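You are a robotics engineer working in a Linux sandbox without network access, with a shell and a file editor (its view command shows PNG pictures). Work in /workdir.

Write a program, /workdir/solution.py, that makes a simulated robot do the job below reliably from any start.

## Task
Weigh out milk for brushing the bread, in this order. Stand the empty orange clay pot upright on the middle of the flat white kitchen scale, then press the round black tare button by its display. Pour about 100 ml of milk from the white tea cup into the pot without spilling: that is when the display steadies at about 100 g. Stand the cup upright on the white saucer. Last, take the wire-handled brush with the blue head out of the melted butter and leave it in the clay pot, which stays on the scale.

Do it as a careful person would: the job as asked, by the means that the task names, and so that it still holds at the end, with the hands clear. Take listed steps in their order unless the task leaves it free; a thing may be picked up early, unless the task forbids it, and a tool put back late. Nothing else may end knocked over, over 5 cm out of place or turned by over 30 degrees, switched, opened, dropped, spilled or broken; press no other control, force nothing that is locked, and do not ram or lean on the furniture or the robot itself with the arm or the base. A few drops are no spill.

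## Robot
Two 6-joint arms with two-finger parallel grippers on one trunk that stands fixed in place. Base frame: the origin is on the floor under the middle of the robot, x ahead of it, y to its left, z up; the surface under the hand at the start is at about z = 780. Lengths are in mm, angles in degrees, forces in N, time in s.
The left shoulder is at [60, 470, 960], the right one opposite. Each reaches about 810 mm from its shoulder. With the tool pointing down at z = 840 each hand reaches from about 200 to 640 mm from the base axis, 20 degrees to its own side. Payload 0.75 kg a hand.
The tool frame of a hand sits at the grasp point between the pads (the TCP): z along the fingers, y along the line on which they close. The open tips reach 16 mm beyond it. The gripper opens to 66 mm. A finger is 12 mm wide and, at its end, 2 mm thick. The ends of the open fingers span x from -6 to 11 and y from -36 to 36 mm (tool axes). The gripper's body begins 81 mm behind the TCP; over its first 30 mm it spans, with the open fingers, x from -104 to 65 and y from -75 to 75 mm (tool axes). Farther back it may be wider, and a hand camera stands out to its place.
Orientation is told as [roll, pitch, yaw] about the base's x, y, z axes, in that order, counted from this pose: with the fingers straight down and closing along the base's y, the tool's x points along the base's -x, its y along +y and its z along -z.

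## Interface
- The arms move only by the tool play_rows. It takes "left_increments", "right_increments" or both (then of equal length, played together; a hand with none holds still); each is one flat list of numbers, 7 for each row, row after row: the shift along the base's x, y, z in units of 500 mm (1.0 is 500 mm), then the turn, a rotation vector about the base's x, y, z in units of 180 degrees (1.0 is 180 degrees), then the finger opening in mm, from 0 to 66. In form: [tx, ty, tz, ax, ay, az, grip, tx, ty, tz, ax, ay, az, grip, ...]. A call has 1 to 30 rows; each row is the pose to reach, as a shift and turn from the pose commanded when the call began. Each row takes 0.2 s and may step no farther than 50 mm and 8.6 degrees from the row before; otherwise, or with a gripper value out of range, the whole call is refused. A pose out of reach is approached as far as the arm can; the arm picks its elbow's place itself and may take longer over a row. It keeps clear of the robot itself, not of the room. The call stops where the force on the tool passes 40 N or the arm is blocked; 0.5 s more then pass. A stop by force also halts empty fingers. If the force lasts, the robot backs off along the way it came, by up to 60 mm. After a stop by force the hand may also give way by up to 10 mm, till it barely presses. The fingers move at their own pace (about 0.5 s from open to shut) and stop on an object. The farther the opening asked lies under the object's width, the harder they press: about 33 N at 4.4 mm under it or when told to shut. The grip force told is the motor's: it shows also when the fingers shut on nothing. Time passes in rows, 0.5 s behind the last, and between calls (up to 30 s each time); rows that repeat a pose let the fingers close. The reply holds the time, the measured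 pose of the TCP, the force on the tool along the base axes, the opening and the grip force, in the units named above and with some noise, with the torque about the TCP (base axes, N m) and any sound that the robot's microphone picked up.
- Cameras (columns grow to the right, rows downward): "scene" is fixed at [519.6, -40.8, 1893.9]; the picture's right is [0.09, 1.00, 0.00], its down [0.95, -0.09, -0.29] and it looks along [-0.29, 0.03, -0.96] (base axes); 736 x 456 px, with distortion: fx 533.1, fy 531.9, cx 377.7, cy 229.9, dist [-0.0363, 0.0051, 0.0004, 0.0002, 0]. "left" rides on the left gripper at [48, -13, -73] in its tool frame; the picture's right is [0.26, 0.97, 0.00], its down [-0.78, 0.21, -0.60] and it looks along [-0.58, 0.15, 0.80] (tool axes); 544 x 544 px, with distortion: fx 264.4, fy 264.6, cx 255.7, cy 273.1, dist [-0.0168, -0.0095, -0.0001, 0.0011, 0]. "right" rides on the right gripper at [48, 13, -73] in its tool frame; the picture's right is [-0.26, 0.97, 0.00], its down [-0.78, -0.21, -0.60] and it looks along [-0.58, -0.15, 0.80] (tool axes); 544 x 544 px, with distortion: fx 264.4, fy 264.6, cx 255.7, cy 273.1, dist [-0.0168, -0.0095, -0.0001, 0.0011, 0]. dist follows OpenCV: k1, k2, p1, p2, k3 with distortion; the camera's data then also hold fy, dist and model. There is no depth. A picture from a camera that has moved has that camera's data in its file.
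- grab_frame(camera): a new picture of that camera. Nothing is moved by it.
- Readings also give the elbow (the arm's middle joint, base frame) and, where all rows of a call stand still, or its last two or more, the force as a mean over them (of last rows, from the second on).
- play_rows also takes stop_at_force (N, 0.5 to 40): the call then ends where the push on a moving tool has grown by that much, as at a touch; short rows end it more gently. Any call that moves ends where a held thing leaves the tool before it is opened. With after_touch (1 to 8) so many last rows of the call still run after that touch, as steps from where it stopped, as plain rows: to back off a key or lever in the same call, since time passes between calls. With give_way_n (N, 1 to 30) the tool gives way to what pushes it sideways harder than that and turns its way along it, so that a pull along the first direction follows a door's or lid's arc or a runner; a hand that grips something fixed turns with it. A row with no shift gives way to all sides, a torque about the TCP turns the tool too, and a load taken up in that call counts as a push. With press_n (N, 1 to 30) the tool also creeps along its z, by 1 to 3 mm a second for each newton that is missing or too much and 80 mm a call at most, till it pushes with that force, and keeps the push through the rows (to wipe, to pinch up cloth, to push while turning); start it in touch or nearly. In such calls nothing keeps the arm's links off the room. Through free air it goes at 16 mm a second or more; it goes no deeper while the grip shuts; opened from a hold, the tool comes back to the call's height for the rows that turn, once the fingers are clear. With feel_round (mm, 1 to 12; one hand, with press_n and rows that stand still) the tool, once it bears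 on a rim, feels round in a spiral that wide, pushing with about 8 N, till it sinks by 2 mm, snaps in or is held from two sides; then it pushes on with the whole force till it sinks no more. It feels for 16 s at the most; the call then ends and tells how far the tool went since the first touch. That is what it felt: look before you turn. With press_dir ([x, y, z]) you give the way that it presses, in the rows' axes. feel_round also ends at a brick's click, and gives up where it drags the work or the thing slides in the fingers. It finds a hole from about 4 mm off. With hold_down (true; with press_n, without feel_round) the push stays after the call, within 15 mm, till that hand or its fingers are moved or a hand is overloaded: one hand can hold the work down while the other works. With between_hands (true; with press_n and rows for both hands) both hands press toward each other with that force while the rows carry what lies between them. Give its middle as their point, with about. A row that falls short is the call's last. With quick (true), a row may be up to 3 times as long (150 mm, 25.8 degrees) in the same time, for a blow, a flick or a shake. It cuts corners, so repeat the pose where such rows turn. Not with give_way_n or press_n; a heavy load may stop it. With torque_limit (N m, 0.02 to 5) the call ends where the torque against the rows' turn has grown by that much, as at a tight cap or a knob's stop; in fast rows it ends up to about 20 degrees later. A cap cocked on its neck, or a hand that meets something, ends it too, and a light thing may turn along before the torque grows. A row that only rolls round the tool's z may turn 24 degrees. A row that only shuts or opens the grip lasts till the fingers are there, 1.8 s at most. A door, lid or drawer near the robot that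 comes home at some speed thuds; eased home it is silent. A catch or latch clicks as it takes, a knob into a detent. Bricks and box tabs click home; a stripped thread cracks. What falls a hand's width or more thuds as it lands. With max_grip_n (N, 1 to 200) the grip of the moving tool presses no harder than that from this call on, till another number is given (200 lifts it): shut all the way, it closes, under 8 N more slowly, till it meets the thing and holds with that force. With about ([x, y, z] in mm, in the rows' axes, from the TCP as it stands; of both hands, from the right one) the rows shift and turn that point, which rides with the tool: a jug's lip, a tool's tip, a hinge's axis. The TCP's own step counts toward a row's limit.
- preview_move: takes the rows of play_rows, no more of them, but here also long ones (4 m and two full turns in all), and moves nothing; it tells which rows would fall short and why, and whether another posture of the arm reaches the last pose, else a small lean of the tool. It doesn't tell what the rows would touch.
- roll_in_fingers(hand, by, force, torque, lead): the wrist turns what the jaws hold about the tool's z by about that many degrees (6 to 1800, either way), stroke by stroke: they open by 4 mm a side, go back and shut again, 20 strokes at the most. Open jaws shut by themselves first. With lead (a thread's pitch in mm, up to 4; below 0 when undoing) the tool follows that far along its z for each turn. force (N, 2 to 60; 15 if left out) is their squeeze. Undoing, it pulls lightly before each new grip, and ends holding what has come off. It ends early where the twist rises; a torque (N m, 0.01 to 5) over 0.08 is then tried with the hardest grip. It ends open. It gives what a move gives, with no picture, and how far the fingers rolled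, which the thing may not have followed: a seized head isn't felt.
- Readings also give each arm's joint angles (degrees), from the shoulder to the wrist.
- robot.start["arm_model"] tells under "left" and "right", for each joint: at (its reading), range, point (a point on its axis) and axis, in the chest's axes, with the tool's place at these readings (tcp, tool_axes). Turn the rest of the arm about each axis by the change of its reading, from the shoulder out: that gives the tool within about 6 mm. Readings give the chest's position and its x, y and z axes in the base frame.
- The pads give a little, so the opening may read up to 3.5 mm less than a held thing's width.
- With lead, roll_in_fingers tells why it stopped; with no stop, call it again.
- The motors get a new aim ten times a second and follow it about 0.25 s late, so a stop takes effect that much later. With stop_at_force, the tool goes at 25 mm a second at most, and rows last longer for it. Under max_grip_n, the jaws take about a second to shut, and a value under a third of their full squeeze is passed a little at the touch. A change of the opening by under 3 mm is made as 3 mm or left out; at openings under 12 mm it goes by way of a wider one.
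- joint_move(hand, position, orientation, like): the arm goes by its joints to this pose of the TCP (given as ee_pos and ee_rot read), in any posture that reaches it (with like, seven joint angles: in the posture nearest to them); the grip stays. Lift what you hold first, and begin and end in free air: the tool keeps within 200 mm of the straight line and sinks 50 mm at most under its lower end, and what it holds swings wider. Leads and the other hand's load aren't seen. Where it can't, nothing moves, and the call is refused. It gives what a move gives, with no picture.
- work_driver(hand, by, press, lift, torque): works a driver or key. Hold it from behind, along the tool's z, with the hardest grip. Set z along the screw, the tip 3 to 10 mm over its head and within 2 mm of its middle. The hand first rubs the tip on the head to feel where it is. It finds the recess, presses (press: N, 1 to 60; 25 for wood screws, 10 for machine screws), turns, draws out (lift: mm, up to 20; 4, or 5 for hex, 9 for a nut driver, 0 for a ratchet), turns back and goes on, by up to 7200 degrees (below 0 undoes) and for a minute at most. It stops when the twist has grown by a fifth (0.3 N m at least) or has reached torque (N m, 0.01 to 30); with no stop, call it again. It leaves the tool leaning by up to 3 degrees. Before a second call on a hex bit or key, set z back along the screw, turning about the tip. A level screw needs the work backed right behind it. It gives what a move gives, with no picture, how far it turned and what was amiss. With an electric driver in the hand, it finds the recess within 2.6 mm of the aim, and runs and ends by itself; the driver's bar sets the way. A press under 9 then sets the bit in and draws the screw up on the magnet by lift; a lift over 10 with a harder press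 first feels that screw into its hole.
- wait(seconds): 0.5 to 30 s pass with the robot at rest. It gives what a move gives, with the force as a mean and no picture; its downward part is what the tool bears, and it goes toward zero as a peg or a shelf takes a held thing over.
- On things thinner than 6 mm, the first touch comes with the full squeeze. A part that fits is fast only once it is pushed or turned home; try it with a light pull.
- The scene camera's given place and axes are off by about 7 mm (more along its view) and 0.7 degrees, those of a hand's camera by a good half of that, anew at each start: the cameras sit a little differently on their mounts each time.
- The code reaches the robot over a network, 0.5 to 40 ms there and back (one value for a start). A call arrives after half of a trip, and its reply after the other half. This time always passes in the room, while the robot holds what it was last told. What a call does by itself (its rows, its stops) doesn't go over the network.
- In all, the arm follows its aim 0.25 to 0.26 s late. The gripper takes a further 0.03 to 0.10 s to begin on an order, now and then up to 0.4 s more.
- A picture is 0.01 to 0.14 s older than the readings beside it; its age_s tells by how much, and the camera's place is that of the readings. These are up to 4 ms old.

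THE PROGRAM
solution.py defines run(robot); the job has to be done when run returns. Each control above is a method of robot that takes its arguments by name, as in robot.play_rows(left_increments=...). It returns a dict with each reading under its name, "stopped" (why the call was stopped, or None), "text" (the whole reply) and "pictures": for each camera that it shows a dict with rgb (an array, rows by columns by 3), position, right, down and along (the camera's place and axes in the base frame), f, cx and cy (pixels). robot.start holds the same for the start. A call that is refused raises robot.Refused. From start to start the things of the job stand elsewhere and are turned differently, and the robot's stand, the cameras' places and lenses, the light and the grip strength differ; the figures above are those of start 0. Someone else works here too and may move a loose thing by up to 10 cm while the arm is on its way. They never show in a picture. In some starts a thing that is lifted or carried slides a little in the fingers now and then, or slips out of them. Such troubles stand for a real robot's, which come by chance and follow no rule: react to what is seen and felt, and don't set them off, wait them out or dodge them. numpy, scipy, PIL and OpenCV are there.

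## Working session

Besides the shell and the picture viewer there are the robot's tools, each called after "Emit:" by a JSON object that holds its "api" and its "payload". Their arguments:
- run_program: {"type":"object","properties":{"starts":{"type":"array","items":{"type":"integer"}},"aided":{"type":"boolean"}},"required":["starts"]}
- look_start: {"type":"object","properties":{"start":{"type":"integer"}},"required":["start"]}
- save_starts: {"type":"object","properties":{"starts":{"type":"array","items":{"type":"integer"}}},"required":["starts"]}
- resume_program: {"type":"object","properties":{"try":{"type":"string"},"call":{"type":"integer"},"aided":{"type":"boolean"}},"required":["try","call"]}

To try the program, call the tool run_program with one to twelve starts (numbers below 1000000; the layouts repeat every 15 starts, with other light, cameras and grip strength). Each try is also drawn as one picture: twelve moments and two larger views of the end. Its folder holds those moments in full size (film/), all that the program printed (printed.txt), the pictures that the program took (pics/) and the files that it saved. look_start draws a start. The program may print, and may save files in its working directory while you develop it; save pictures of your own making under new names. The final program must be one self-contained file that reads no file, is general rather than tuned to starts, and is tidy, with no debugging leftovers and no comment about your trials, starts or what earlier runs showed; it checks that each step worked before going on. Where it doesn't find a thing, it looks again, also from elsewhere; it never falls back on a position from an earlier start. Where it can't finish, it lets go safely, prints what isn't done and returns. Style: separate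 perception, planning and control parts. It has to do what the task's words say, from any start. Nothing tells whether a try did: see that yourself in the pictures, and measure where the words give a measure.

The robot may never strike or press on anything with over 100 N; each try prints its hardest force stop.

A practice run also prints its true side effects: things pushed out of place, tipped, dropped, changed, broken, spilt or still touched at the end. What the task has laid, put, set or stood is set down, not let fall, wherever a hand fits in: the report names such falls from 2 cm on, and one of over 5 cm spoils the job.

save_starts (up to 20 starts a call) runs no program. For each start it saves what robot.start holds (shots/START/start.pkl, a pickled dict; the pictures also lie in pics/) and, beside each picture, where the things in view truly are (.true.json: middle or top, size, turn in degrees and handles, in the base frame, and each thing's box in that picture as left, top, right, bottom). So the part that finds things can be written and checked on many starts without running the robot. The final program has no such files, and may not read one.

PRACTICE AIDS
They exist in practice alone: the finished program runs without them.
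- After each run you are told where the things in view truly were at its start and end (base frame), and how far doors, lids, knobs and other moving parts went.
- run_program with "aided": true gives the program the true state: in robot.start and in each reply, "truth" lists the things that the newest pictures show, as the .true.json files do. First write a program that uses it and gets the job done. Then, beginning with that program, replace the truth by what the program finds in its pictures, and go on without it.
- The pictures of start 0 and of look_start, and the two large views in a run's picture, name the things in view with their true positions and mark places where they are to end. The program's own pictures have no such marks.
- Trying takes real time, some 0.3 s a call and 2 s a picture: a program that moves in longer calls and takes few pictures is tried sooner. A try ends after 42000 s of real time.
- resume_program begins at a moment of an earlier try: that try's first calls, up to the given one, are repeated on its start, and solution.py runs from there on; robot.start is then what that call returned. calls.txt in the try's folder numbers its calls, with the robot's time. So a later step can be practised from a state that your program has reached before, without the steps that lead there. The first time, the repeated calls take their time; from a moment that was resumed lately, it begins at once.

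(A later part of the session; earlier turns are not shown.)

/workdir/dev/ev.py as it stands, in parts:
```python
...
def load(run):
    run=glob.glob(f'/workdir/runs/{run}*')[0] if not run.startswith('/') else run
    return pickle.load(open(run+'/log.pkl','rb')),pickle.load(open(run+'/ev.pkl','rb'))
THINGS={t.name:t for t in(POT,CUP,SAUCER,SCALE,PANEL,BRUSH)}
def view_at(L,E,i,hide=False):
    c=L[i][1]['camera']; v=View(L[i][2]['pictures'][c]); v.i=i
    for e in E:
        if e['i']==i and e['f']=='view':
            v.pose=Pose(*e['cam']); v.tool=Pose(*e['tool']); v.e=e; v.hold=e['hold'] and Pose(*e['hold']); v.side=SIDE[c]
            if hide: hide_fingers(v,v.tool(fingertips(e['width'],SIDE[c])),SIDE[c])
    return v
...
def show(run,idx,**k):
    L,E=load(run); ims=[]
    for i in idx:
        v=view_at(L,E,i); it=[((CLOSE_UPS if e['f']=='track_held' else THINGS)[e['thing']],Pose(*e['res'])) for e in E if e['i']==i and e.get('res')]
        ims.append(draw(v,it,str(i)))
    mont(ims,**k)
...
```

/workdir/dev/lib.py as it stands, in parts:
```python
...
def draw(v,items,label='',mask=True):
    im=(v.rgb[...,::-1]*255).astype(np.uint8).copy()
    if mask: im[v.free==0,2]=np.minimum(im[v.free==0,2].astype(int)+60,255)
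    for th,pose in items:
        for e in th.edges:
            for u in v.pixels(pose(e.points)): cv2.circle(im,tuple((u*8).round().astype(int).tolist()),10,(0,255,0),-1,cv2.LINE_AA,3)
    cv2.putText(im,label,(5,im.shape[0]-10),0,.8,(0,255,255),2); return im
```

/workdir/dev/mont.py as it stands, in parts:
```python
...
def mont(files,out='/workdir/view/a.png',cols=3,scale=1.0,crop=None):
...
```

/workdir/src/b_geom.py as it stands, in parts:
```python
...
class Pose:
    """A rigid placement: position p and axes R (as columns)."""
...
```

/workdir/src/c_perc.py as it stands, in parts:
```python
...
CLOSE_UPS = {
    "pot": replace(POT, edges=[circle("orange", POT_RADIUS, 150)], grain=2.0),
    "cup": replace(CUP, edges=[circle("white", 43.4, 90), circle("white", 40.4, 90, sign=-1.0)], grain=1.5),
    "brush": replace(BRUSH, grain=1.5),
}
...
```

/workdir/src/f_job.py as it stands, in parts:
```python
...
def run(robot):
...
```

```bash
cd /workdir/runs; for s in 0 1 2 3 4 5; do echo "=== $s"; grep -E ' read |TEXT|calibrate' 015_start$s/dev.txt | sed 's/; the commanded.*//; s/the force on the tool //' | cut -c1-130; done
```

```text
=== 0
#8 t20 calibrate right bias [0.6 2.8 1.0] level 4.9 cam [39.9 14.7 -71.1] scale err [1.8 4.2 0.0]
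#15 t36 calibrate left bias [2.0 -1.3 1.4] level 1.4 cam [43.5 -7.9 -67.1] scale err [1.4 -1.4 0.0]
#43 t75 TEXT stopped in row 11 (left hand): changed by as much as was asked
#56 t103 TEXT heard: click
#56 t103 TEXT stopped in row 8 (right hand): changed by as much as was asked
#61 t111 read 0  cup tilt 0 read tilt None
#99 t172 read 0  cup tilt 37 read tilt 35.8
#101 t174 read 0  cup tilt 37 read tilt 35.8
#104 t175 read 0  cup tilt 42 read tilt 40.8
#106 t176 read 0  cup tilt 49 read tilt 48.2
#108 t177 read 5  cup tilt 56 read tilt 54.1
#110 t178 read 38  cup tilt 62 read tilt 60.1
#112 t180 read 69  cup tilt 68 read tilt 66.4
#114 t183 read 93  cup tilt 38 read tilt 37.2
#116 t185 read 93  cup tilt 38 read tilt 37.2
#137 t218 TEXT stopped in row 6 (right hand): changed by as much as was asked
#184 t294 read 113  cup tilt 0 read tilt None
=== 1
#8 t21 calibrate right bias [0.5 0.4 -2.8] level 3.9 cam [43.4 14.9 -65.9] scale err [3.3 -1.0 0.0]
#15 t37 calibrate left bias [-1.8 1.9 0.5] level 5.9 cam [47.1 -11.5 -73.6] scale err [4.6 0.1 0.0]
#42 t76 TEXT stopped in row 9 (left hand): changed by as much as was asked
#55 t104 TEXT heard: click
#55 t104 TEXT stopped in row 8 (right hand): changed by as much as was asked
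#60 t112 read 0  cup tilt 0 read tilt None
#95 t169 read 0  cup tilt 37 read tilt 36.4
#97 t171 read 0  cup tilt 37 read tilt 36.5
#100 t172 read 0  cup tilt 41 read tilt 41.4
#102 t173 read 0  cup tilt 48 read tilt 48.3
#104 t175 read 7  cup tilt 54 read tilt 54.0
#106 t176 read 40  cup tilt 60 read tilt 60.6
#108 t177 read 68  cup tilt 66 read tilt 66.6
#110 t181 read 90  cup tilt 36 read tilt 36.1
#112 t182 read 90  cup tilt 36 read tilt 36.1
#127 t208 TEXT stopped in row 5 (right hand): passed its limit at 40 N (the readings are from after the stop)
#138 t221 TEXT stopped in row 8 (right hand): changed by as much as was asked
#191 t319 read 110  cup tilt 0 read tilt None
=== 2
#8 t21 calibrate right bias [3.0 -1.7 -3.9] level 2.7 cam [43.7 15.9 -71.3] scale err [6.7 -9.1 0.0]
#15 t37 calibrate left bias [1.3 -2.1 -2.4] level 3.0 cam [41.6 -10.6 -72.5] scale err [2.9 1.9 0.0]
#41 t74 TEXT stopped in row 11 (left hand): changed by as much as was asked
#54 t101 TEXT heard: click
#54 t101 TEXT stopped in row 8 (right hand): changed by as much as was asked
#59 t109 read 0  cup tilt 0 read tilt None
#93 t162 read 0  cup tilt 35 read tilt 35.7
#95 t163 read 0  cup tilt 35 read tilt 35.8
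#98 t165 read 0  cup tilt 40 read tilt 41.2
#100 t166 read 0  cup tilt 46 read tilt 48.1
#102 t167 read 0  cup tilt 51 read tilt 54.3
#104 t168 read 15  cup tilt 55 read tilt 60.0
#106 t170 read 43  cup tilt 61 read tilt 65.9
#108 t171 read 75  cup tilt 67 read tilt 72.9
#110 t174 read 87  cup tilt 35 read tilt 36.4
#112 t176 read 87  cup tilt 35 read tilt 36.2
#134 t211 TEXT stopped in row 10 (right hand): changed by as much as was asked
#178 t284 read 106  cup tilt 0 read tilt None
=== 3
#8 t21 calibrate right bias [3.1 2.2 5.9] level 6.8 cam [48.1 14.8 -78.3] scale err [4.9 1.7 0.0]
#15 t37 calibrate left bias [-1.9 2.9 4.5] level 3.7 cam [45.4 -14.3 -72.8] scale err [4.6 -1.8 0.0]
#38 t70 TEXT stopped in row 10 (left hand): changed by as much as was asked
#53 t101 TEXT heard: click
#53 t101 TEXT stopped in row 8 (right hand): changed by as much as was asked
#58 t109 read 0  cup tilt 0 read tilt None
#89 t160 read 0  cup tilt 37 read tilt 36.2
#91 t162 read 0  cup tilt 37 read tilt 36.2
#94 t163 read 0  cup tilt 42 read tilt 41.2
#96 t164 read 0  cup tilt 49 read tilt 48.4
#98 t166 read 5  cup tilt 54 read tilt 54.1
#100 t167 read 39  cup tilt 60 read tilt 60.5
#102 t168 read 67  cup tilt 66 read tilt 66.6
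#104 t172 read 88  cup tilt 37 read tilt 36.6
#106 t173 read 88  cup tilt 37 read tilt 36.4
#126 t206 TEXT stopped in row 8 (right hand): changed by as much as was asked
=== 4
#8 t19 calibrate right bias [-2.1 -0.1 -2.7] level 1.8 cam [42.9 14.1 -69.2] scale err [-1.5 4.6 0.0]
#15 t34 calibrate left bias [0.8 0.9 -1.4] level 2.6 cam [42.1 -12.4 -68.9] scale err [1.2 -4.1 0.0]
#41 t70 TEXT stopped in row 7 (left hand): changed by as much as was asked
#54 t98 TEXT heard: click
#54 t98 TEXT stopped in row 7 (right hand): changed by as much as was asked
#59 t106 read 0  cup tilt 0 read tilt None
#89 t151 read 0  cup tilt 37 read tilt 36.0
#91 t153 read 0  cup tilt 37 read tilt 36.0
#94 t154 read 0  cup tilt 42 read tilt 40.6
#96 t155 read 0  cup tilt 50 read tilt 48.4
#98 t156 read 30  cup tilt 56 read tilt 54.1
#100 t158 read 64  cup tilt 63 read tilt 60.6
#102 t161 read 91  cup tilt 38 read tilt 37.0
#104 t162 read 92  cup tilt 37 read tilt 36.7
#106 t164 read 92  cup tilt 37 read tilt 36.8
#121 t188 TEXT stopped in row 3 (right hand): passed its limit at 40 N (the readings are from after the stop)
#122 t192 TEXT stopped in row 15 (right hand): passed its limit at 40 N (the readings are from after the stop)
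#125 t196 TEXT right hand out of reach, approached as far as the arm can: row 2 (row 2: the arm would meet the robot's body; short
#127 t197 TEXT right hand out of reach, approached as far as the arm can: row 2 (row 2: the arm would meet the robot's body; short
#129 t198 TEXT right hand out of reach, approached as far as the arm can: row 2 (row 2: the arm would meet the robot's body; short
#131 t200 TEXT right hand out of reach, approached as far as the arm can: row 2 (row 2: the arm would meet the robot's body; short
#139 t210 TEXT stopped in row 6 (right hand): changed by as much as was asked
#186 t286 read 112  cup tilt 6 read tilt None
=== 5
#8 t20 calibrate right bias [-1.2 -1.3 2.8] level 3.0 cam [46.3 13.5 -70.4] scale err [0.7 0.0 0.0]
#15 t35 calibrate left bias [-0.6 1.5 0.3] level 5.0 cam [42.5 -13.7 -71.4] scale err [2.0 -2.2 0.0]
#41 t72 TEXT stopped in row 10 (left hand): changed by as much as was asked
#56 t103 TEXT heard: click
#56 t103 TEXT stopped in row 8 (right hand): changed by as much as was asked
#61 t111 read 0  cup tilt 0 read tilt None
#97 t166 read 0  cup tilt 37 read tilt 35.9
#99 t168 read 0  cup tilt 37 read tilt 36.1
#102 t169 read 0  cup tilt 43 read tilt 41.9
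#104 t171 read 0  cup tilt 49 read tilt 48.3
#106 t172 read 0  cup tilt 55 read tilt 54.1
#108 t173 read 34  cup tilt 62 read tilt 60.9
#110 t174 read 58  cup tilt 68 read tilt 66.3
#112 t178 read 85  cup tilt 36 read tilt 35.9
#114 t180 read 85  cup tilt 36 read tilt 35.9
#127 t203 TEXT stopped in row 9 (right hand): passed its limit at 40 N (the readings are from after the stop)
#130 t208 TEXT stopped in row 6 (right hand): passed its limit at 40 N (the readings are from after the stop)
#135 t212 TEXT stopped in row 4 (right hand): passed its limit at 40 N (the readings are from after the stop)
#136 t214 TEXT stopped in row 6 (right hand): passed its limit at 40 N (the readings are from after the stop)
#139 t217 TEXT stopped in row 2 (right hand): passed its limit at 40 N (the readings are from after the stop)
#140 t218 TEXT stopped in row 6 (right hand): passed its limit at 40 N (the readings are from after the stop)
#147 t230 TEXT stopped in row 7 (right hand): changed by as much as was asked
#195 t364 read 104  cup tilt 0 read tilt None
```

```bash
cd /workdir/runs; for s in 4 5; do echo "=== $s"; awk -F'[# ]' '$2>=108 && $2<=150' 015_start$s/dev.txt | sed 's/; the commanded.*//; s/the force on the tool //' | cut -c1-210; done
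```

```text
=== 4
#109 t171 slide cup true [9.7 3.8 4.9] seen [0.9 -0.4 0.9 2.4 0.9 -1.0] w 4.2 err [-4.5 -22.3 -20.6] lean 36.8/38 z 1000
#111 t175 slide cup true [8.7 -3.4 4.9] seen [0.7 -0.2 0.5 2.5 0.3 -0.9] w 4.2 err [-4.3 -1.0 -1.0] lean 1.0/2 z 966
#111 t175 choose the cup's place margin 27 cost 0.0
#113 t179 slide cup true [8.7 -3.5 4.0] seen [0.6 -0.1 1.0 1.8 0.9 -1.2] w 4.2 err [-4.7 -0.3 -1.9] lean 0.6/2 z 978
#115 t182 slide cup true [9.2 -2.5 4.2] seen [0.6 -0.2 0.9 2.2 0.8 -1.3] w 4.2 err [-3.9 -0.5 -1.0] lean 0.9/2 z 972
#117 t184 slide cup true [10.0 -2.2 3.1] seen [0.6 -0.2 0.8 2.9 1.0 0.6] w 4.2 err [-3.7 0.2 -1.9] lean 0.3/2 z 970
#119 t187 slide cup true [-12.6 -8.7 -4.7] seen [-3.1 -0.3 17.6 0.7 -8.3 1.0] w 8.1 err [-11.9 -19.4 -13.9] lean 4.4/30 z 988
#120 t187 search saucer err [11.3 2.8 5.7] lean 1.7/0  0.1s
#120 t187 choose the cup's place margin 31 cost 0.0
#121 t188 TEXT stopped in row 3 (right hand): passed its limit at 40 N (the readings are from after the stop)
#122 t192 TEXT stopped in row 15 (right hand): passed its limit at 40 N (the readings are from after the stop)
#124 t195 slide cup true [-19.2 -15.9 -16.0] seen [-12.6 0.0 -4.7 0.0 0.0 0.0] w 15.7 err [-11.6 -3.5 -16.5] lean 9.6/26 z 938
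#125 t196 TEXT right hand out of reach, approached as far as the arm can: row 2 (row 2: the arm would meet the robot's body; short by 6.0 mm and 0.0 degrees)
#126 t196 slide cup true [-19.3 -15.9 -15.4] seen [-19.2 0.0 -16.0 0.0 0.0 0.0] w 16.0 err [-12.3 0.7 -3.5] lean 9.6/26 z 938
#127 t197 TEXT right hand out of reach, approached as far as the arm can: row 2 (row 2: the arm would meet the robot's body; short by 7.0 mm and 0.0 degrees)
#128 t197 slide cup true [-19.5 -16.0 -15.7] seen [-19.3 0.0 -15.4 0.0 0.0 0.0] w 16.0 err [-12.2 0.8 -4.5] lean 9.6/26 z 938
#129 t198 TEXT right hand out of reach, approached as far as the arm can: row 2 (row 2: the arm would meet the robot's body; short by 7.0 mm and 0.0 degrees)
#130 t198 slide cup true [-19.6 -16.0 -15.8] seen [-19.5 0.0 -15.7 0.0 0.0 0.0] w 16.2 err [-12.2 0.8 -4.3] lean 9.6/26 z 938
#131 t200 TEXT right hand out of reach, approached as far as the arm can: row 2 (row 2: the arm would meet the robot's body; short by 6.0 mm and 0.0 degrees)
#132 t200 slide cup true [-19.7 -16.0 -15.9] seen [-19.6 0.0 -15.8 0.0 0.0 0.0] w 16.2 err [-12.2 0.8 -4.2] lean 9.6/26 z 938
#134 t203 slide cup true [-4.8 -5.1 -12.1] seen [-19.7 0.0 -15.9 0.0 0.0 0.0] w 4.5 err [7.4 14.0 5.3] lean 5.6/18 z 888
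#138 t208 slide cup true [-5.2 -5.3 -11.5] seen [5.2 -0.9 -10.7 -0.3 -10.4 0.3] w 4.5 err [-1.1 -0.3 -0.3] lean 0.7/18 z 886
#139 t210 TEXT stopped in row 6 (right hand): changed by as much as was asked
#139 t210 touch True above goal 24.8 F [2.2, 0.1, 1.4]
#140 t212 set_grip right 44.0 -> 44.2
=== 5
#108 t173 read 34  cup tilt 62 read tilt 60.9
#110 t174 read 58  cup tilt 68 read tilt 66.3
#112 t178 read 85  cup tilt 36 read tilt 35.9
#114 t180 read 85  cup tilt 36 read tilt 35.9
#117 t187 slide cup true [1.5 1.1 5.3] seen [0.5 0.7 1.1 2.5 1.4 -0.4] w 4.2 err [-2.7 -19.4 -14.0] lean 36.0/37 z 980
#119 t191 slide cup true [-0.7 -4.2 3.1] seen [-0.0 0.7 1.7 2.9 0.6 -1.5] w 4.2 err [-1.5 2.8 -0.1] lean 0.9/3 z 966
#119 t191 choose the cup's place margin 27 cost 0.0
#121 t194 slide cup true [-0.6 -4.0 3.7] seen [-0.2 0.6 2.0 2.6 0.3 -0.7] w 4.2 err [-1.6 2.5 5.7] lean 0.4/3 z 976
#123 t198 slide cup true [0.5 -4.5 3.5] seen [-0.2 0.4 2.3 2.4 0.1 -0.6] w 4.2 err [-1.9 3.6 5.7] lean 0.6/3 z 972
#125 t201 slide cup true [2.2 -5.1 2.7] seen [-0.4 0.7 2.8 2.9 -0.0 -1.5] w 4.2 err [-2.9 5.1 5.1] lean 1.7/5 z 970
#126 t201 search saucer err [2.9 5.4 3.7] lean 0.9/0  0.1s
#126 t201 choose the cup's place margin 28 cost 0.0
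#127 t203 TEXT stopped in row 9 (right hand): passed its limit at 40 N (the readings are from after the stop)
#129 t206 slide cup true [-3.0 -2.2 -7.7] seen [5.0 -0.1 28.2 3.8 -14.4 -0.8] w 8.6 err [-1.5 -0.3 -6.9] lean 6.0/9 z 930
#130 t208 TEXT stopped in row 6 (right hand): passed its limit at 40 N (the readings are from after the stop)
#132 t209 slide cup true [-5.9 -2.9 -15.0] seen [-5.7 -2.2 -14.1 -5.2 9.9 2.9] w 5.1 err [-3.5 -0.2 -6.7] lean 5.8/2 z 918
#134 t211 slide cup true [-2.9 -1.0 -20.4] seen [-9.9 -6.2 -18.6 -6.4 3.0 3.8] w 8.0 err [-1.9 3.8 -3.3] lean 6.8/5 z 916
#135 t212 TEXT stopped in row 4 (right hand): passed its limit at 40 N (the readings are from after the stop)
#136 t214 TEXT stopped in row 6 (right hand): passed its limit at 40 N (the readings are from after the stop)
#138 t216 slide cup true [-0.5 -1.5 -22.8] seen [-1.7 -3.3 -25.7 -4.9 8.1 2.2] w 8.3 err [-4.3 2.0 -0.9] lean 7.5/5 z 914
#139 t217 TEXT stopped in row 2 (right hand): passed its limit at 40 N (the readings are from after the stop)
#140 t218 TEXT stopped in row 6 (right hand): passed its limit at 40 N (the readings are from after the stop)
#142 t223 slide cup true [-1.8 -1.9 -20.4] seen [-2.6 -0.8 -23.0 -1.1 -7.4 0.4] w 3.2 err [-1.8 1.8 4.6] lean 0.5/2 z 900
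#146 t228 slide cup true [-2.1 -1.3 -19.4] seen [-1.9 -0.7 -20.3 0.6 -2.9 -1.3] w 3.2 err [-0.9 2.5 3.3] lean 0.3/2 z 880
#147 t230 TEXT stopped in row 7 (right hand): changed by as much as was asked
#147 t230 touch True above goal 17.2 F [-0.7, 1.6, -2.9]
#148 t232 set_grip right 44.0 -> 43.5
```

View /workdir/runs/015_start5/film.png

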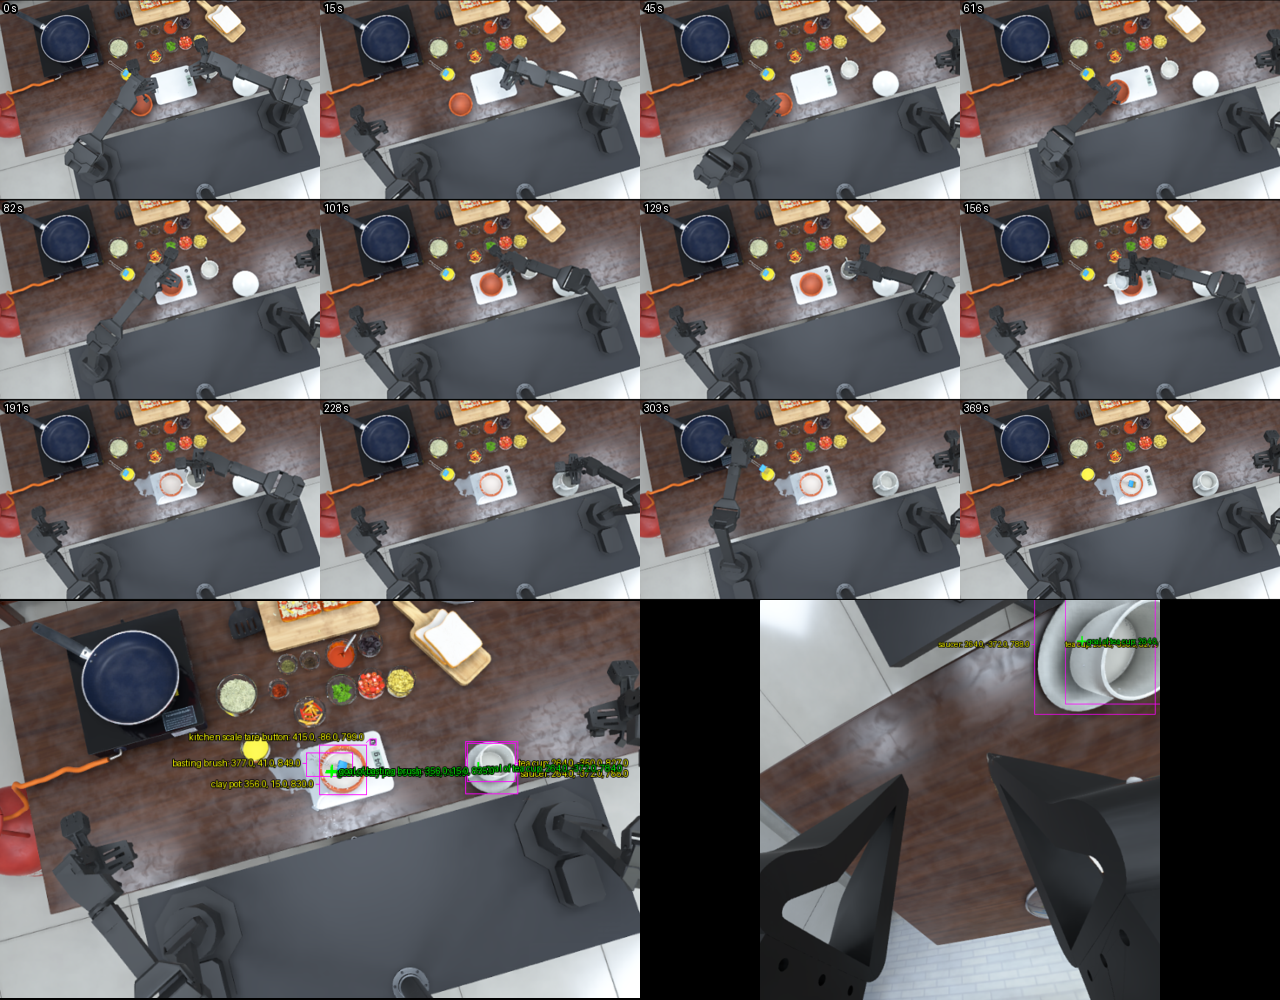

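```bash
cd /workdir/dev; python - <<'E'
from ev import *
ims=[]
for run,idx in(('015_start5',(104,106,108,110,112)),('015_start0',(106,108,110,112,114)),('015_start4',(94,96,98,100,102))):
    L,E=load(run)
    for i in idx:
        v=view_at(L,E,i); im=L[i][2]['pictures']['left']['rgb'][...,::-1].copy()[130:500,70:400][::-1,::-1].copy(); cv2.putText(im,run[-1]+' #%d'%i,(5,20),0,.6,(0,255,255),2); ims.append(im)
mont(ims,cols=5,scale=1.15)
E
```

```text
(no output)
```

View /workdir/view/a.png

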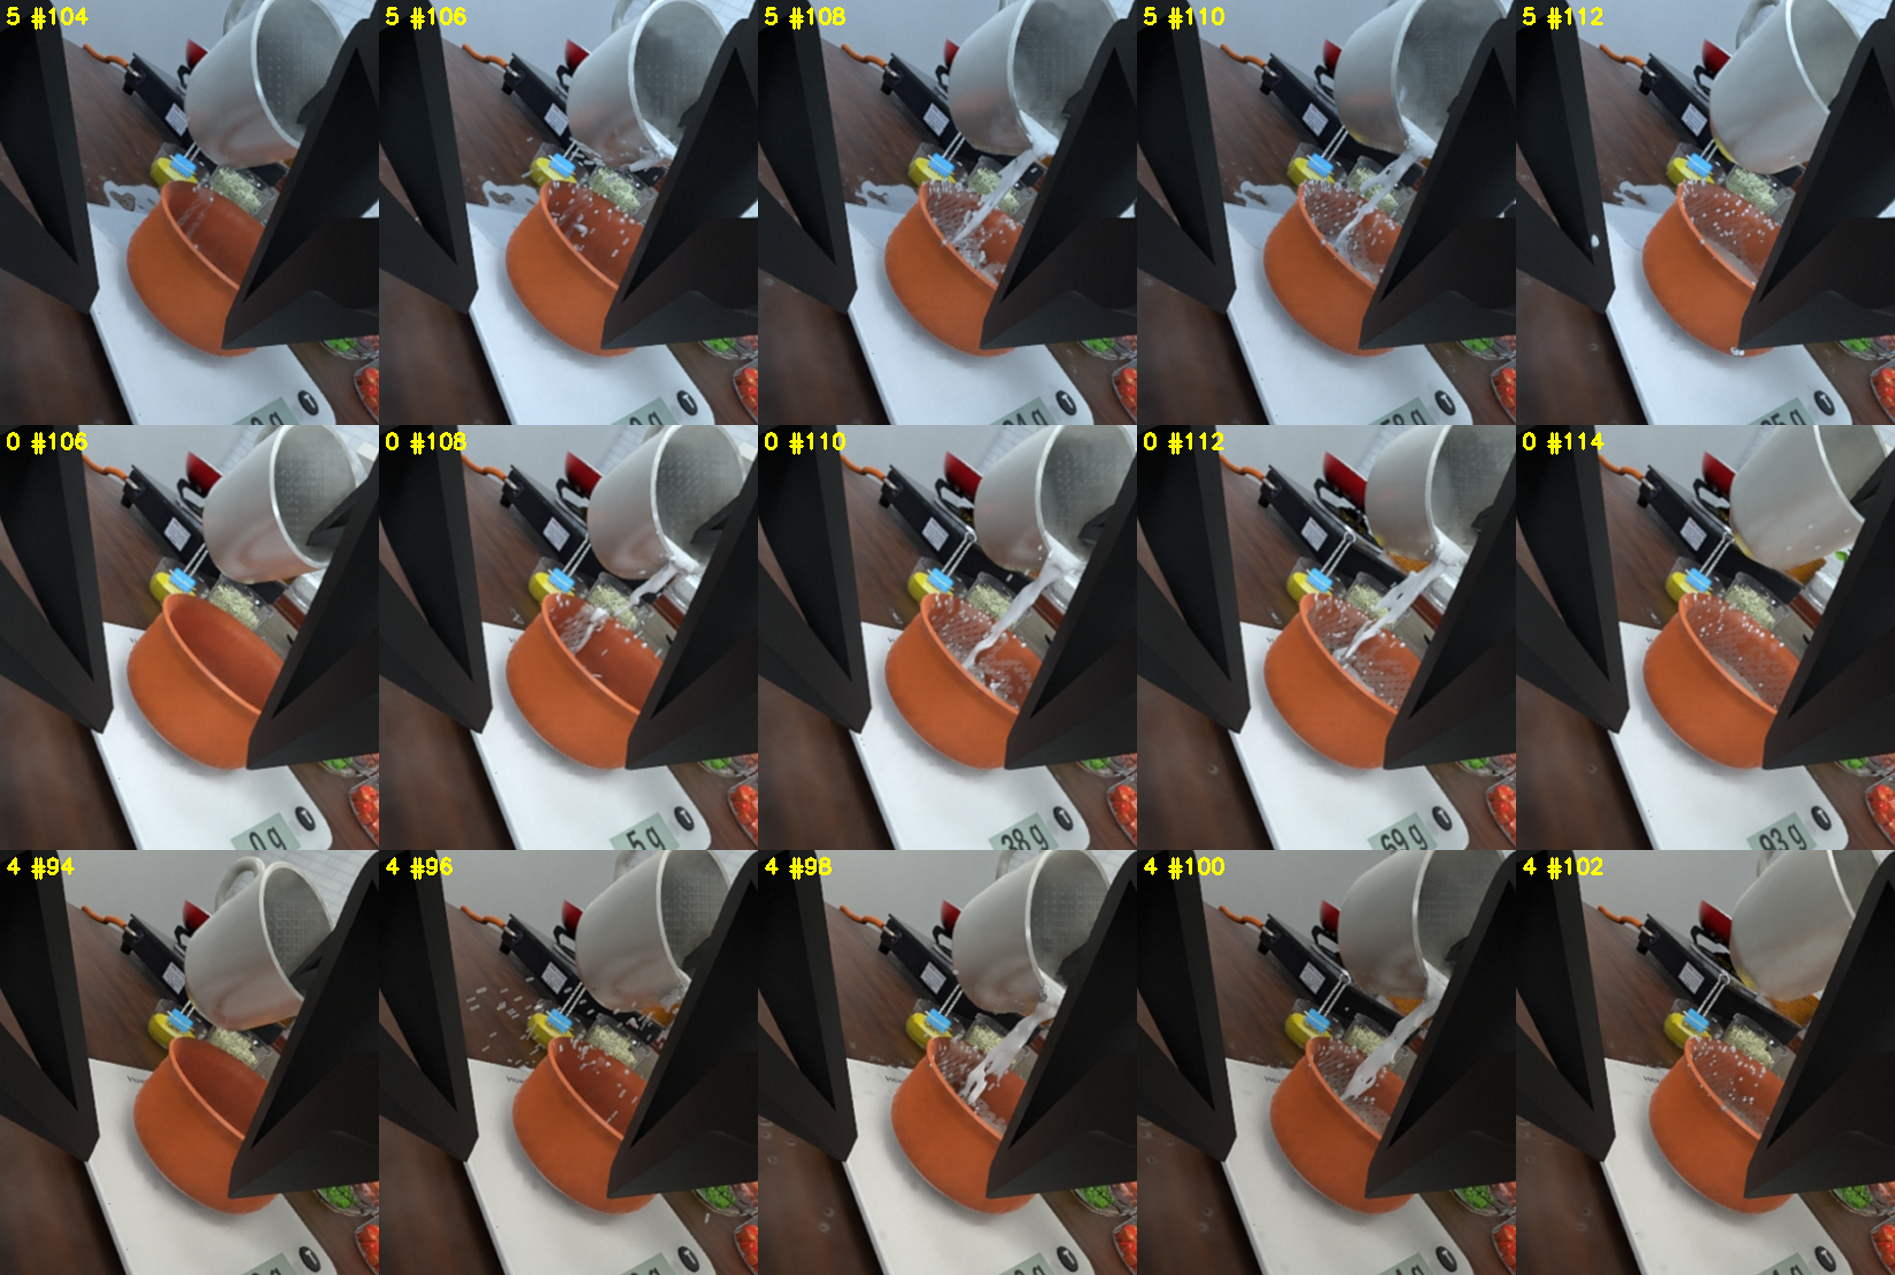

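```bash
cd /workdir/dev; awk -F'[# ]' '$2>=70 && $2<=104' ../runs/015_start5/dev.txt | cut -c1-190; python - <<'E'
from ev import *
L,E=load('015_start5'); idx=[e['i'] for e in E if e['f']=='view' and 76<=e['i']<=104]; print(idx)
show('015_start5',idx[-10:],cols=5,scale=.7)
E
```

```text
#70 t124 track cup err [2.2 -3.0 2.2] lean 0.5/0  0.1s
#75 t132 set_grip right 0.0 -> 4.5
#76 t132 slide cup true [0.0 0.0 0.0] seen [0.5 -0.8 -1.0 0.2 1.0 0.3] w 4.5 err [2.2 -3.0 2.2] lean 0.5/0 z 864
#78 t134 slide cup true [-0.5 -0.4 3.3] seen [-0.2 0.4 1.7 2.4 0.2 -0.7] w 4.5 err [2.6 -1.7 5.8] lean 1.4/5 z 872
#78 t134 choose the pot margin 15 cost 0.0
#80 t138 slide cup true [-2.0 -2.1 2.7] seen [-0.1 0.3 2.0 2.1 0.1 -0.6] w 4.5 err [2.1 0.4 4.9] lean 1.3/5 z 962
#82 t141 slide cup true [-2.2 -3.1 3.5] seen [-0.3 0.5 2.0 2.5 -0.3 -1.5] w 4.5 err [1.4 0.9 5.5] lean 1.1/3 z 970
#84 t144 slide cup true [-1.6 -3.5 3.8] seen [0.0 0.6 2.5 0.9 1.4 -1.3] w 4.5 err [2.2 4.0 2.8] lean 0.6/3 z 966
#86 t147 slide cup true [-1.2 -3.4 3.3] seen [-0.2 0.8 1.7 2.9 0.1 -2.4] w 4.5 err [0.2 4.2 1.7] lean 1.0/3 z 964
#88 t151 slide cup true [1.1 -0.2 5.2] seen [0.4 0.9 1.7 3.4 -0.2 -1.0] w 4.5 err [-4.2 -18.8 -5.2] lean 29.8/31 z 978
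#90 t154 slide cup true [1.4 0.7 5.5] seen [5.4 -1.1 30.0 -0.1 7.2 0.2] w 4.5 err [-3.4 -19.7 -13.2] lean 35.6/36 z 978
#96 t166 track scale's display err [-0.3 -0.6 3.2] lean 1.1/0  0.2s
#97 t166 read 0  cup tilt 37 read tilt 35.9
#99 t168 read 0  cup tilt 37 read tilt 36.1
#100 t168 slide cup true [1.2 0.9 5.9] seen [7.6 0.0 30.3 2.3 4.1 -0.9] w 4.5 err [-3.7 -20.4 -13.6] lean 36.1/37 z 986
#102 t169 read 0  cup tilt 43 read tilt 41.9
#104 t171 read 0  cup tilt 49 read tilt 48.3
[76, 78, 80, 82, 84, 86, 88, 90, 96, 97, 99, 100, 102, 104]
```

View /workdir/view/a.png

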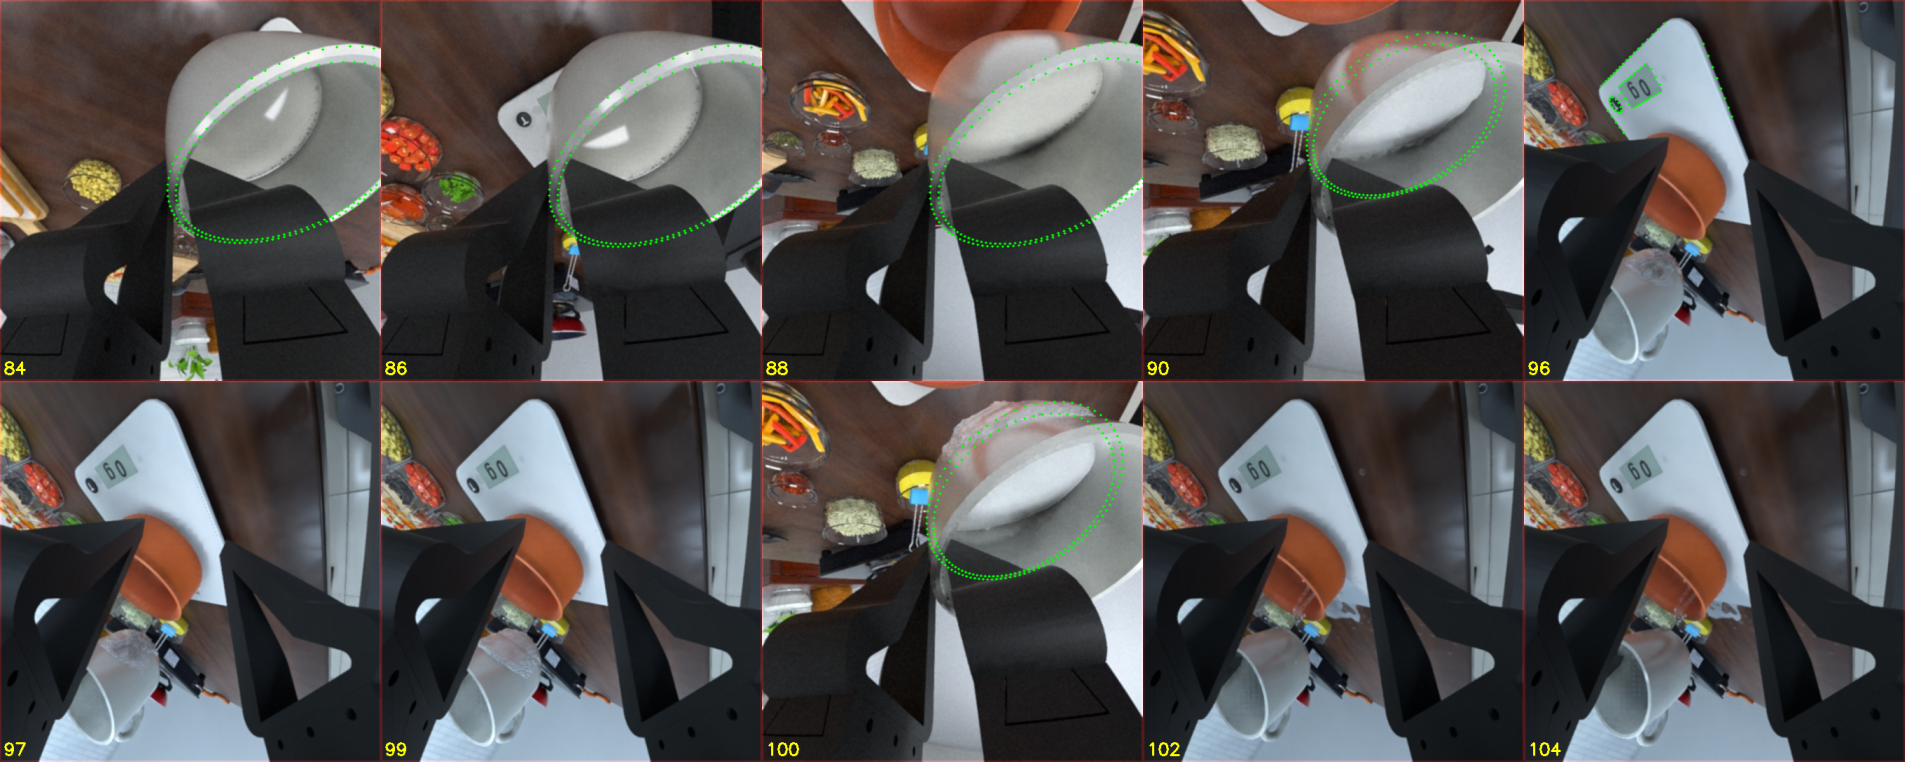

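```bash
cd /workdir/dev; python - <<'E'
from ev import *
for run,a,b in(('015_start5',85,103),('015_start0',88,103)):
    L,E=load(run)
    for i in range(a,b):
        n,k,d=L[i]
        if n=='grab_frame': continue
        T={t['name']:t for t in d.get('truth',[])}; c=T.get('tea cup',{})
        rows=np.array(k.get('right_increments',[0]*7)).reshape(-1,7); st=np.diff(np.vstack([np.zeros(7),rows]),axis=0)
        print(i,n,[x[:1] for x in k],len(rows),'t',d['time_s'],d['right_ee_pos'],d['right_ee_rot'],c.get('centre'),c.get('tilt'),'maxstep %.1f mm %.1f deg'%(np.linalg.norm(st[:,:3],axis=1).max()*500,np.linalg.norm(st[:,3:6],axis=1).max()*180))
print(T['tea cup'])
L,E=load('015_start5'); ims=[]
for i in (88,90,100): ims.append(L[i][2]['pictures']['right']['rgb'][0:300,200:544,::-1])
for i in (96,99,102): ims.append(cv2.resize((255*(L[i][2]['pictures']['left']['rgb'][280:480,100:330,::-1][::-1,::-1]/255)**.6).astype(np.uint8),(344,300),interpolation=cv2.INTER_CUBIC))
mont(ims,cols=3,scale=1.7)
E
```

```text
85 play_rows ['r'] 12 t 147.0 [369.5, -103.5, 949.4] [2.7, -10.7, 73.2] [329.0, -79.0, 923.0] 3 maxstep 7.6 mm 4.3 deg
87 play_rows ['r'] 17 t 151.2 [395.1, 0.8, 956.4] [1.6, -40.5, 72.8] [355.0, 38.0, 937.0] 31 maxstep 8.3 mm 2.3 deg
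89 play_rows ['r'] 10 t 153.9 [406.8, 54.6, 952.4] [2.6, -46.3, 72.1] [366.0, 94.0, 936.0] 36 maxstep 9.3 mm 1.0 deg
91 play_rows ['r'] 5 t 155.7 [408.7, 56.6, 959.8] [2.6, -46.5, 71.9] [368.0, 96.0, 943.0] 37 maxstep 6.5 mm 0.4 deg
92 play_rows ['r'] 5 t 157.2 [406.7, 56.7, 954.5] [2.8, -46.7, 71.7] [366.0, 96.0, 938.0] 37 maxstep 1.2 mm 0.1 deg
93 play_rows ['r'] 5 t 158.8 [406.7, 54.1, 952.4] [2.8, -45.9, 71.7] [366.0, 94.0, 936.0] 36 maxstep 2.8 mm 0.2 deg
94 play_rows ['r'] 5 t 160.3 [407.5, 54.9, 954.7] [2.5, -46.1, 71.8] [367.0, 94.0, 938.0] 36 maxstep 2.7 mm 0.3 deg
95 play_rows ['l'] 1 t 165.9 [408.2, 55.7, 959.3] [2.3, -46.6, 72.0] [368.0, 95.0, 942.0] 37 maxstep 0.0 mm 0.0 deg
98 wait ['s'] 1 t 167.7 [408.5, 55.7, 960.6] [2.2, -46.8, 72.0] [368.0, 96.0, 944.0] 37 maxstep 0.0 mm 0.0 deg
101 play_rows ['r'] 3 t 169.3 [406.2, 55.8, 950.6] [2.5, -52.6, 72.0] [364.0, 97.0, 936.0] 43 maxstep 4.9 mm 1.9 deg
89 play_rows ['r'] 17 t 157.1 [397.8, 9.6, 958.8] [-3.8, -39.6, 78.1] [368.0, 42.0, 945.0] 30 maxstep 8.0 mm 2.3 deg
91 play_rows ['r'] 11 t 160.1 [411.9, 69.2, 954.0] [-3.6, -46.1, 78.3] [383.0, 103.0, 944.0] 37 maxstep 8.8 mm 0.9 deg
93 play_rows ['r'] 5 t 161.8 [410.5, 69.5, 956.0] [-3.4, -45.6, 78.4] [382.0, 103.0, 946.0] 36 maxstep 5.3 mm 0.4 deg
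94 play_rows ['r'] 5 t 163.3 [412.5, 72.3, 959.8] [-4.3, -46.8, 79.1] [384.0, 106.0, 950.0] 37 maxstep 1.0 mm 0.3 deg
95 play_rows ['r'] 5 t 164.8 [412.8, 69.0, 956.4] [-3.7, -45.7, 78.0] [384.0, 103.0, 946.0] 36 maxstep 1.5 mm 0.4 deg
96 play_rows ['r'] 5 t 166.3 [410.9, 69.3, 954.4] [-3.4, -45.8, 78.2] [382.0, 103.0, 945.0] 36 maxstep 0.7 mm 0.2 deg
97 play_rows ['l'] 1 t 171.9 [410.8, 69.3, 954.7] [-3.4, -45.9, 78.2] [382.0, 103.0, 945.0] 37 maxstep 0.0 mm 0.0 deg
100 wait ['s'] 1 t 173.6 [410.8, 69.3, 954.8] [-3.4, -45.9, 78.2] [382.0, 103.0, 945.0] 37 maxstep 0.0 mm 0.0 deg
{'name': 'tea cup', 'centre': [382.0, 103.0, 945.0], 'size': [122.0, 86.0, 85.0], 'yaw': 88.0, 'tilt': 37, 'foot_top_z': [869.0, 1021.0]}
```

View /workdir/view/a.png

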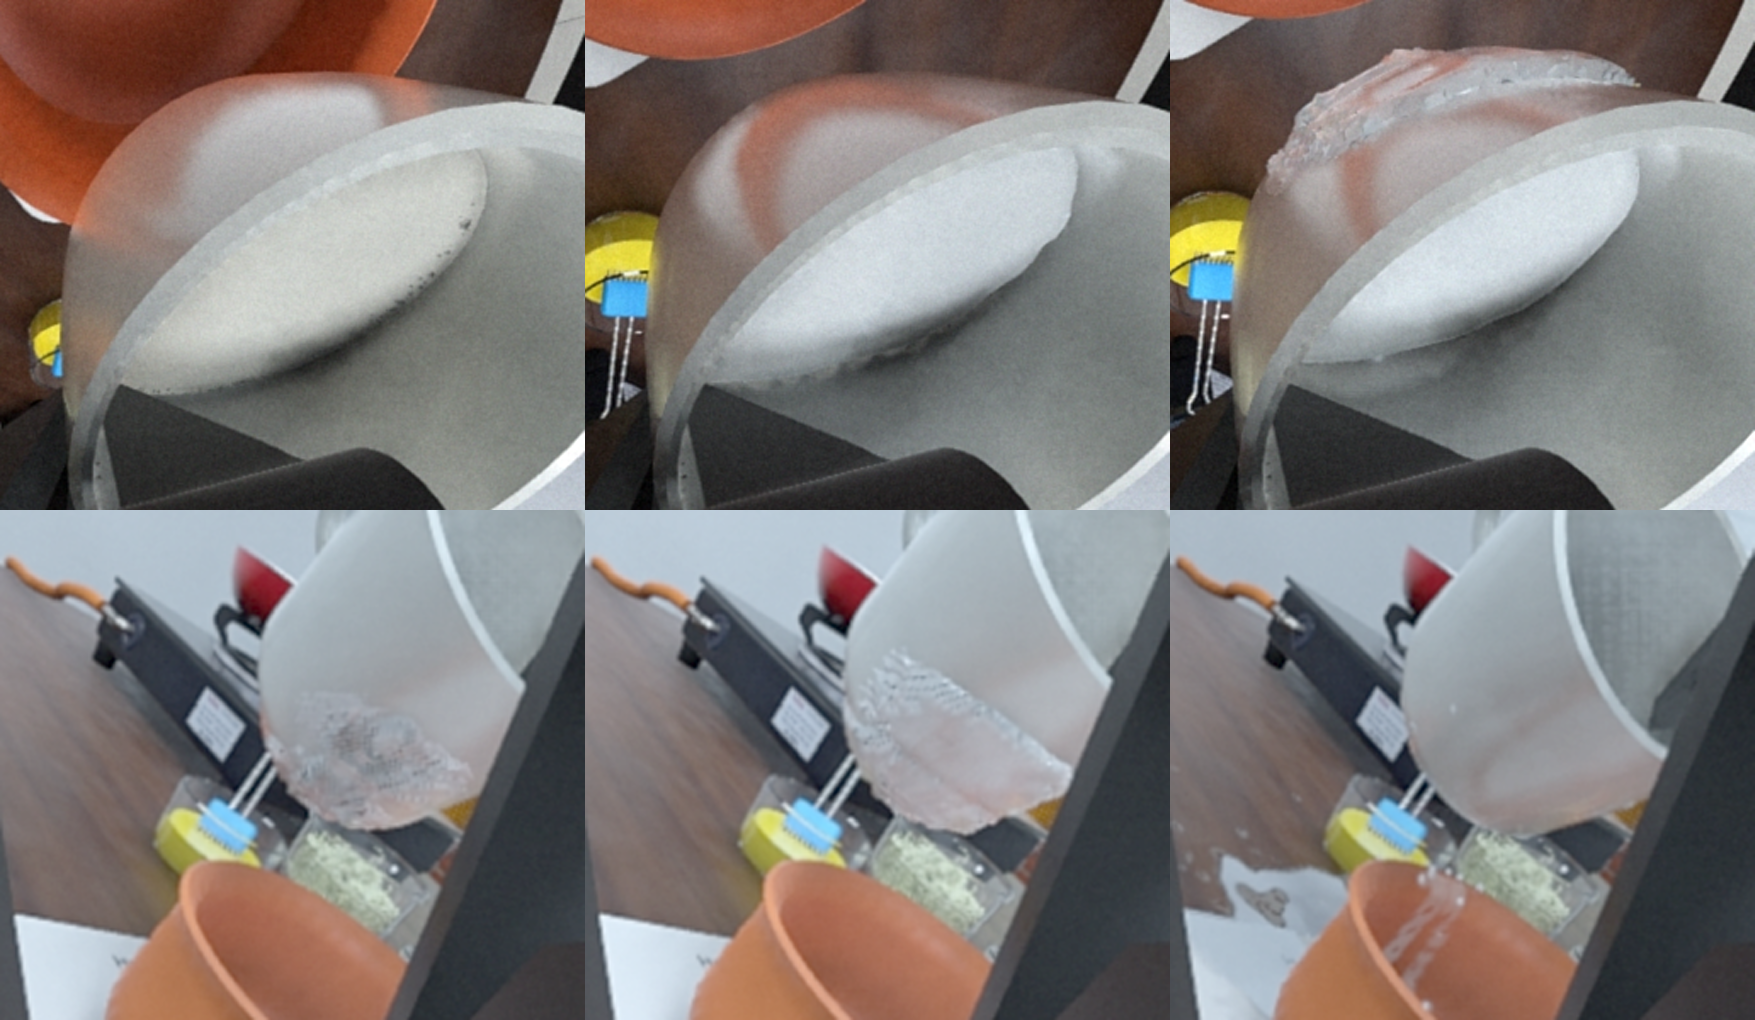

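```bash
cd /workdir/dev; python - <<'E'
from ev import *
ims=[]
for s in range(6):
    L,E=load('015_start%d'%s); V=[e for e in E if e['f']=='view']
    k=max(j for j,e in enumerate(V) if e['load']=='brush'); c=max(j for j,e in enumerate(V) if e['load']=='cup')
    for j in (c-1,c+1,c+2,c+3,k+1,k+2):
        i=V[j]['i']; v=view_at(L,E,i); it=[((CLOSE_UPS if e['f']=='track_held' else THINGS)[e['thing']],Pose(*e['res'])) for e in E if e['i']==i and e.get('res')]
        ims.append(draw(v,it,'%d #%d'%(s,i))[:330])
mont(ims,cols=6,scale=.6)
E
```

```text
(no output)
```

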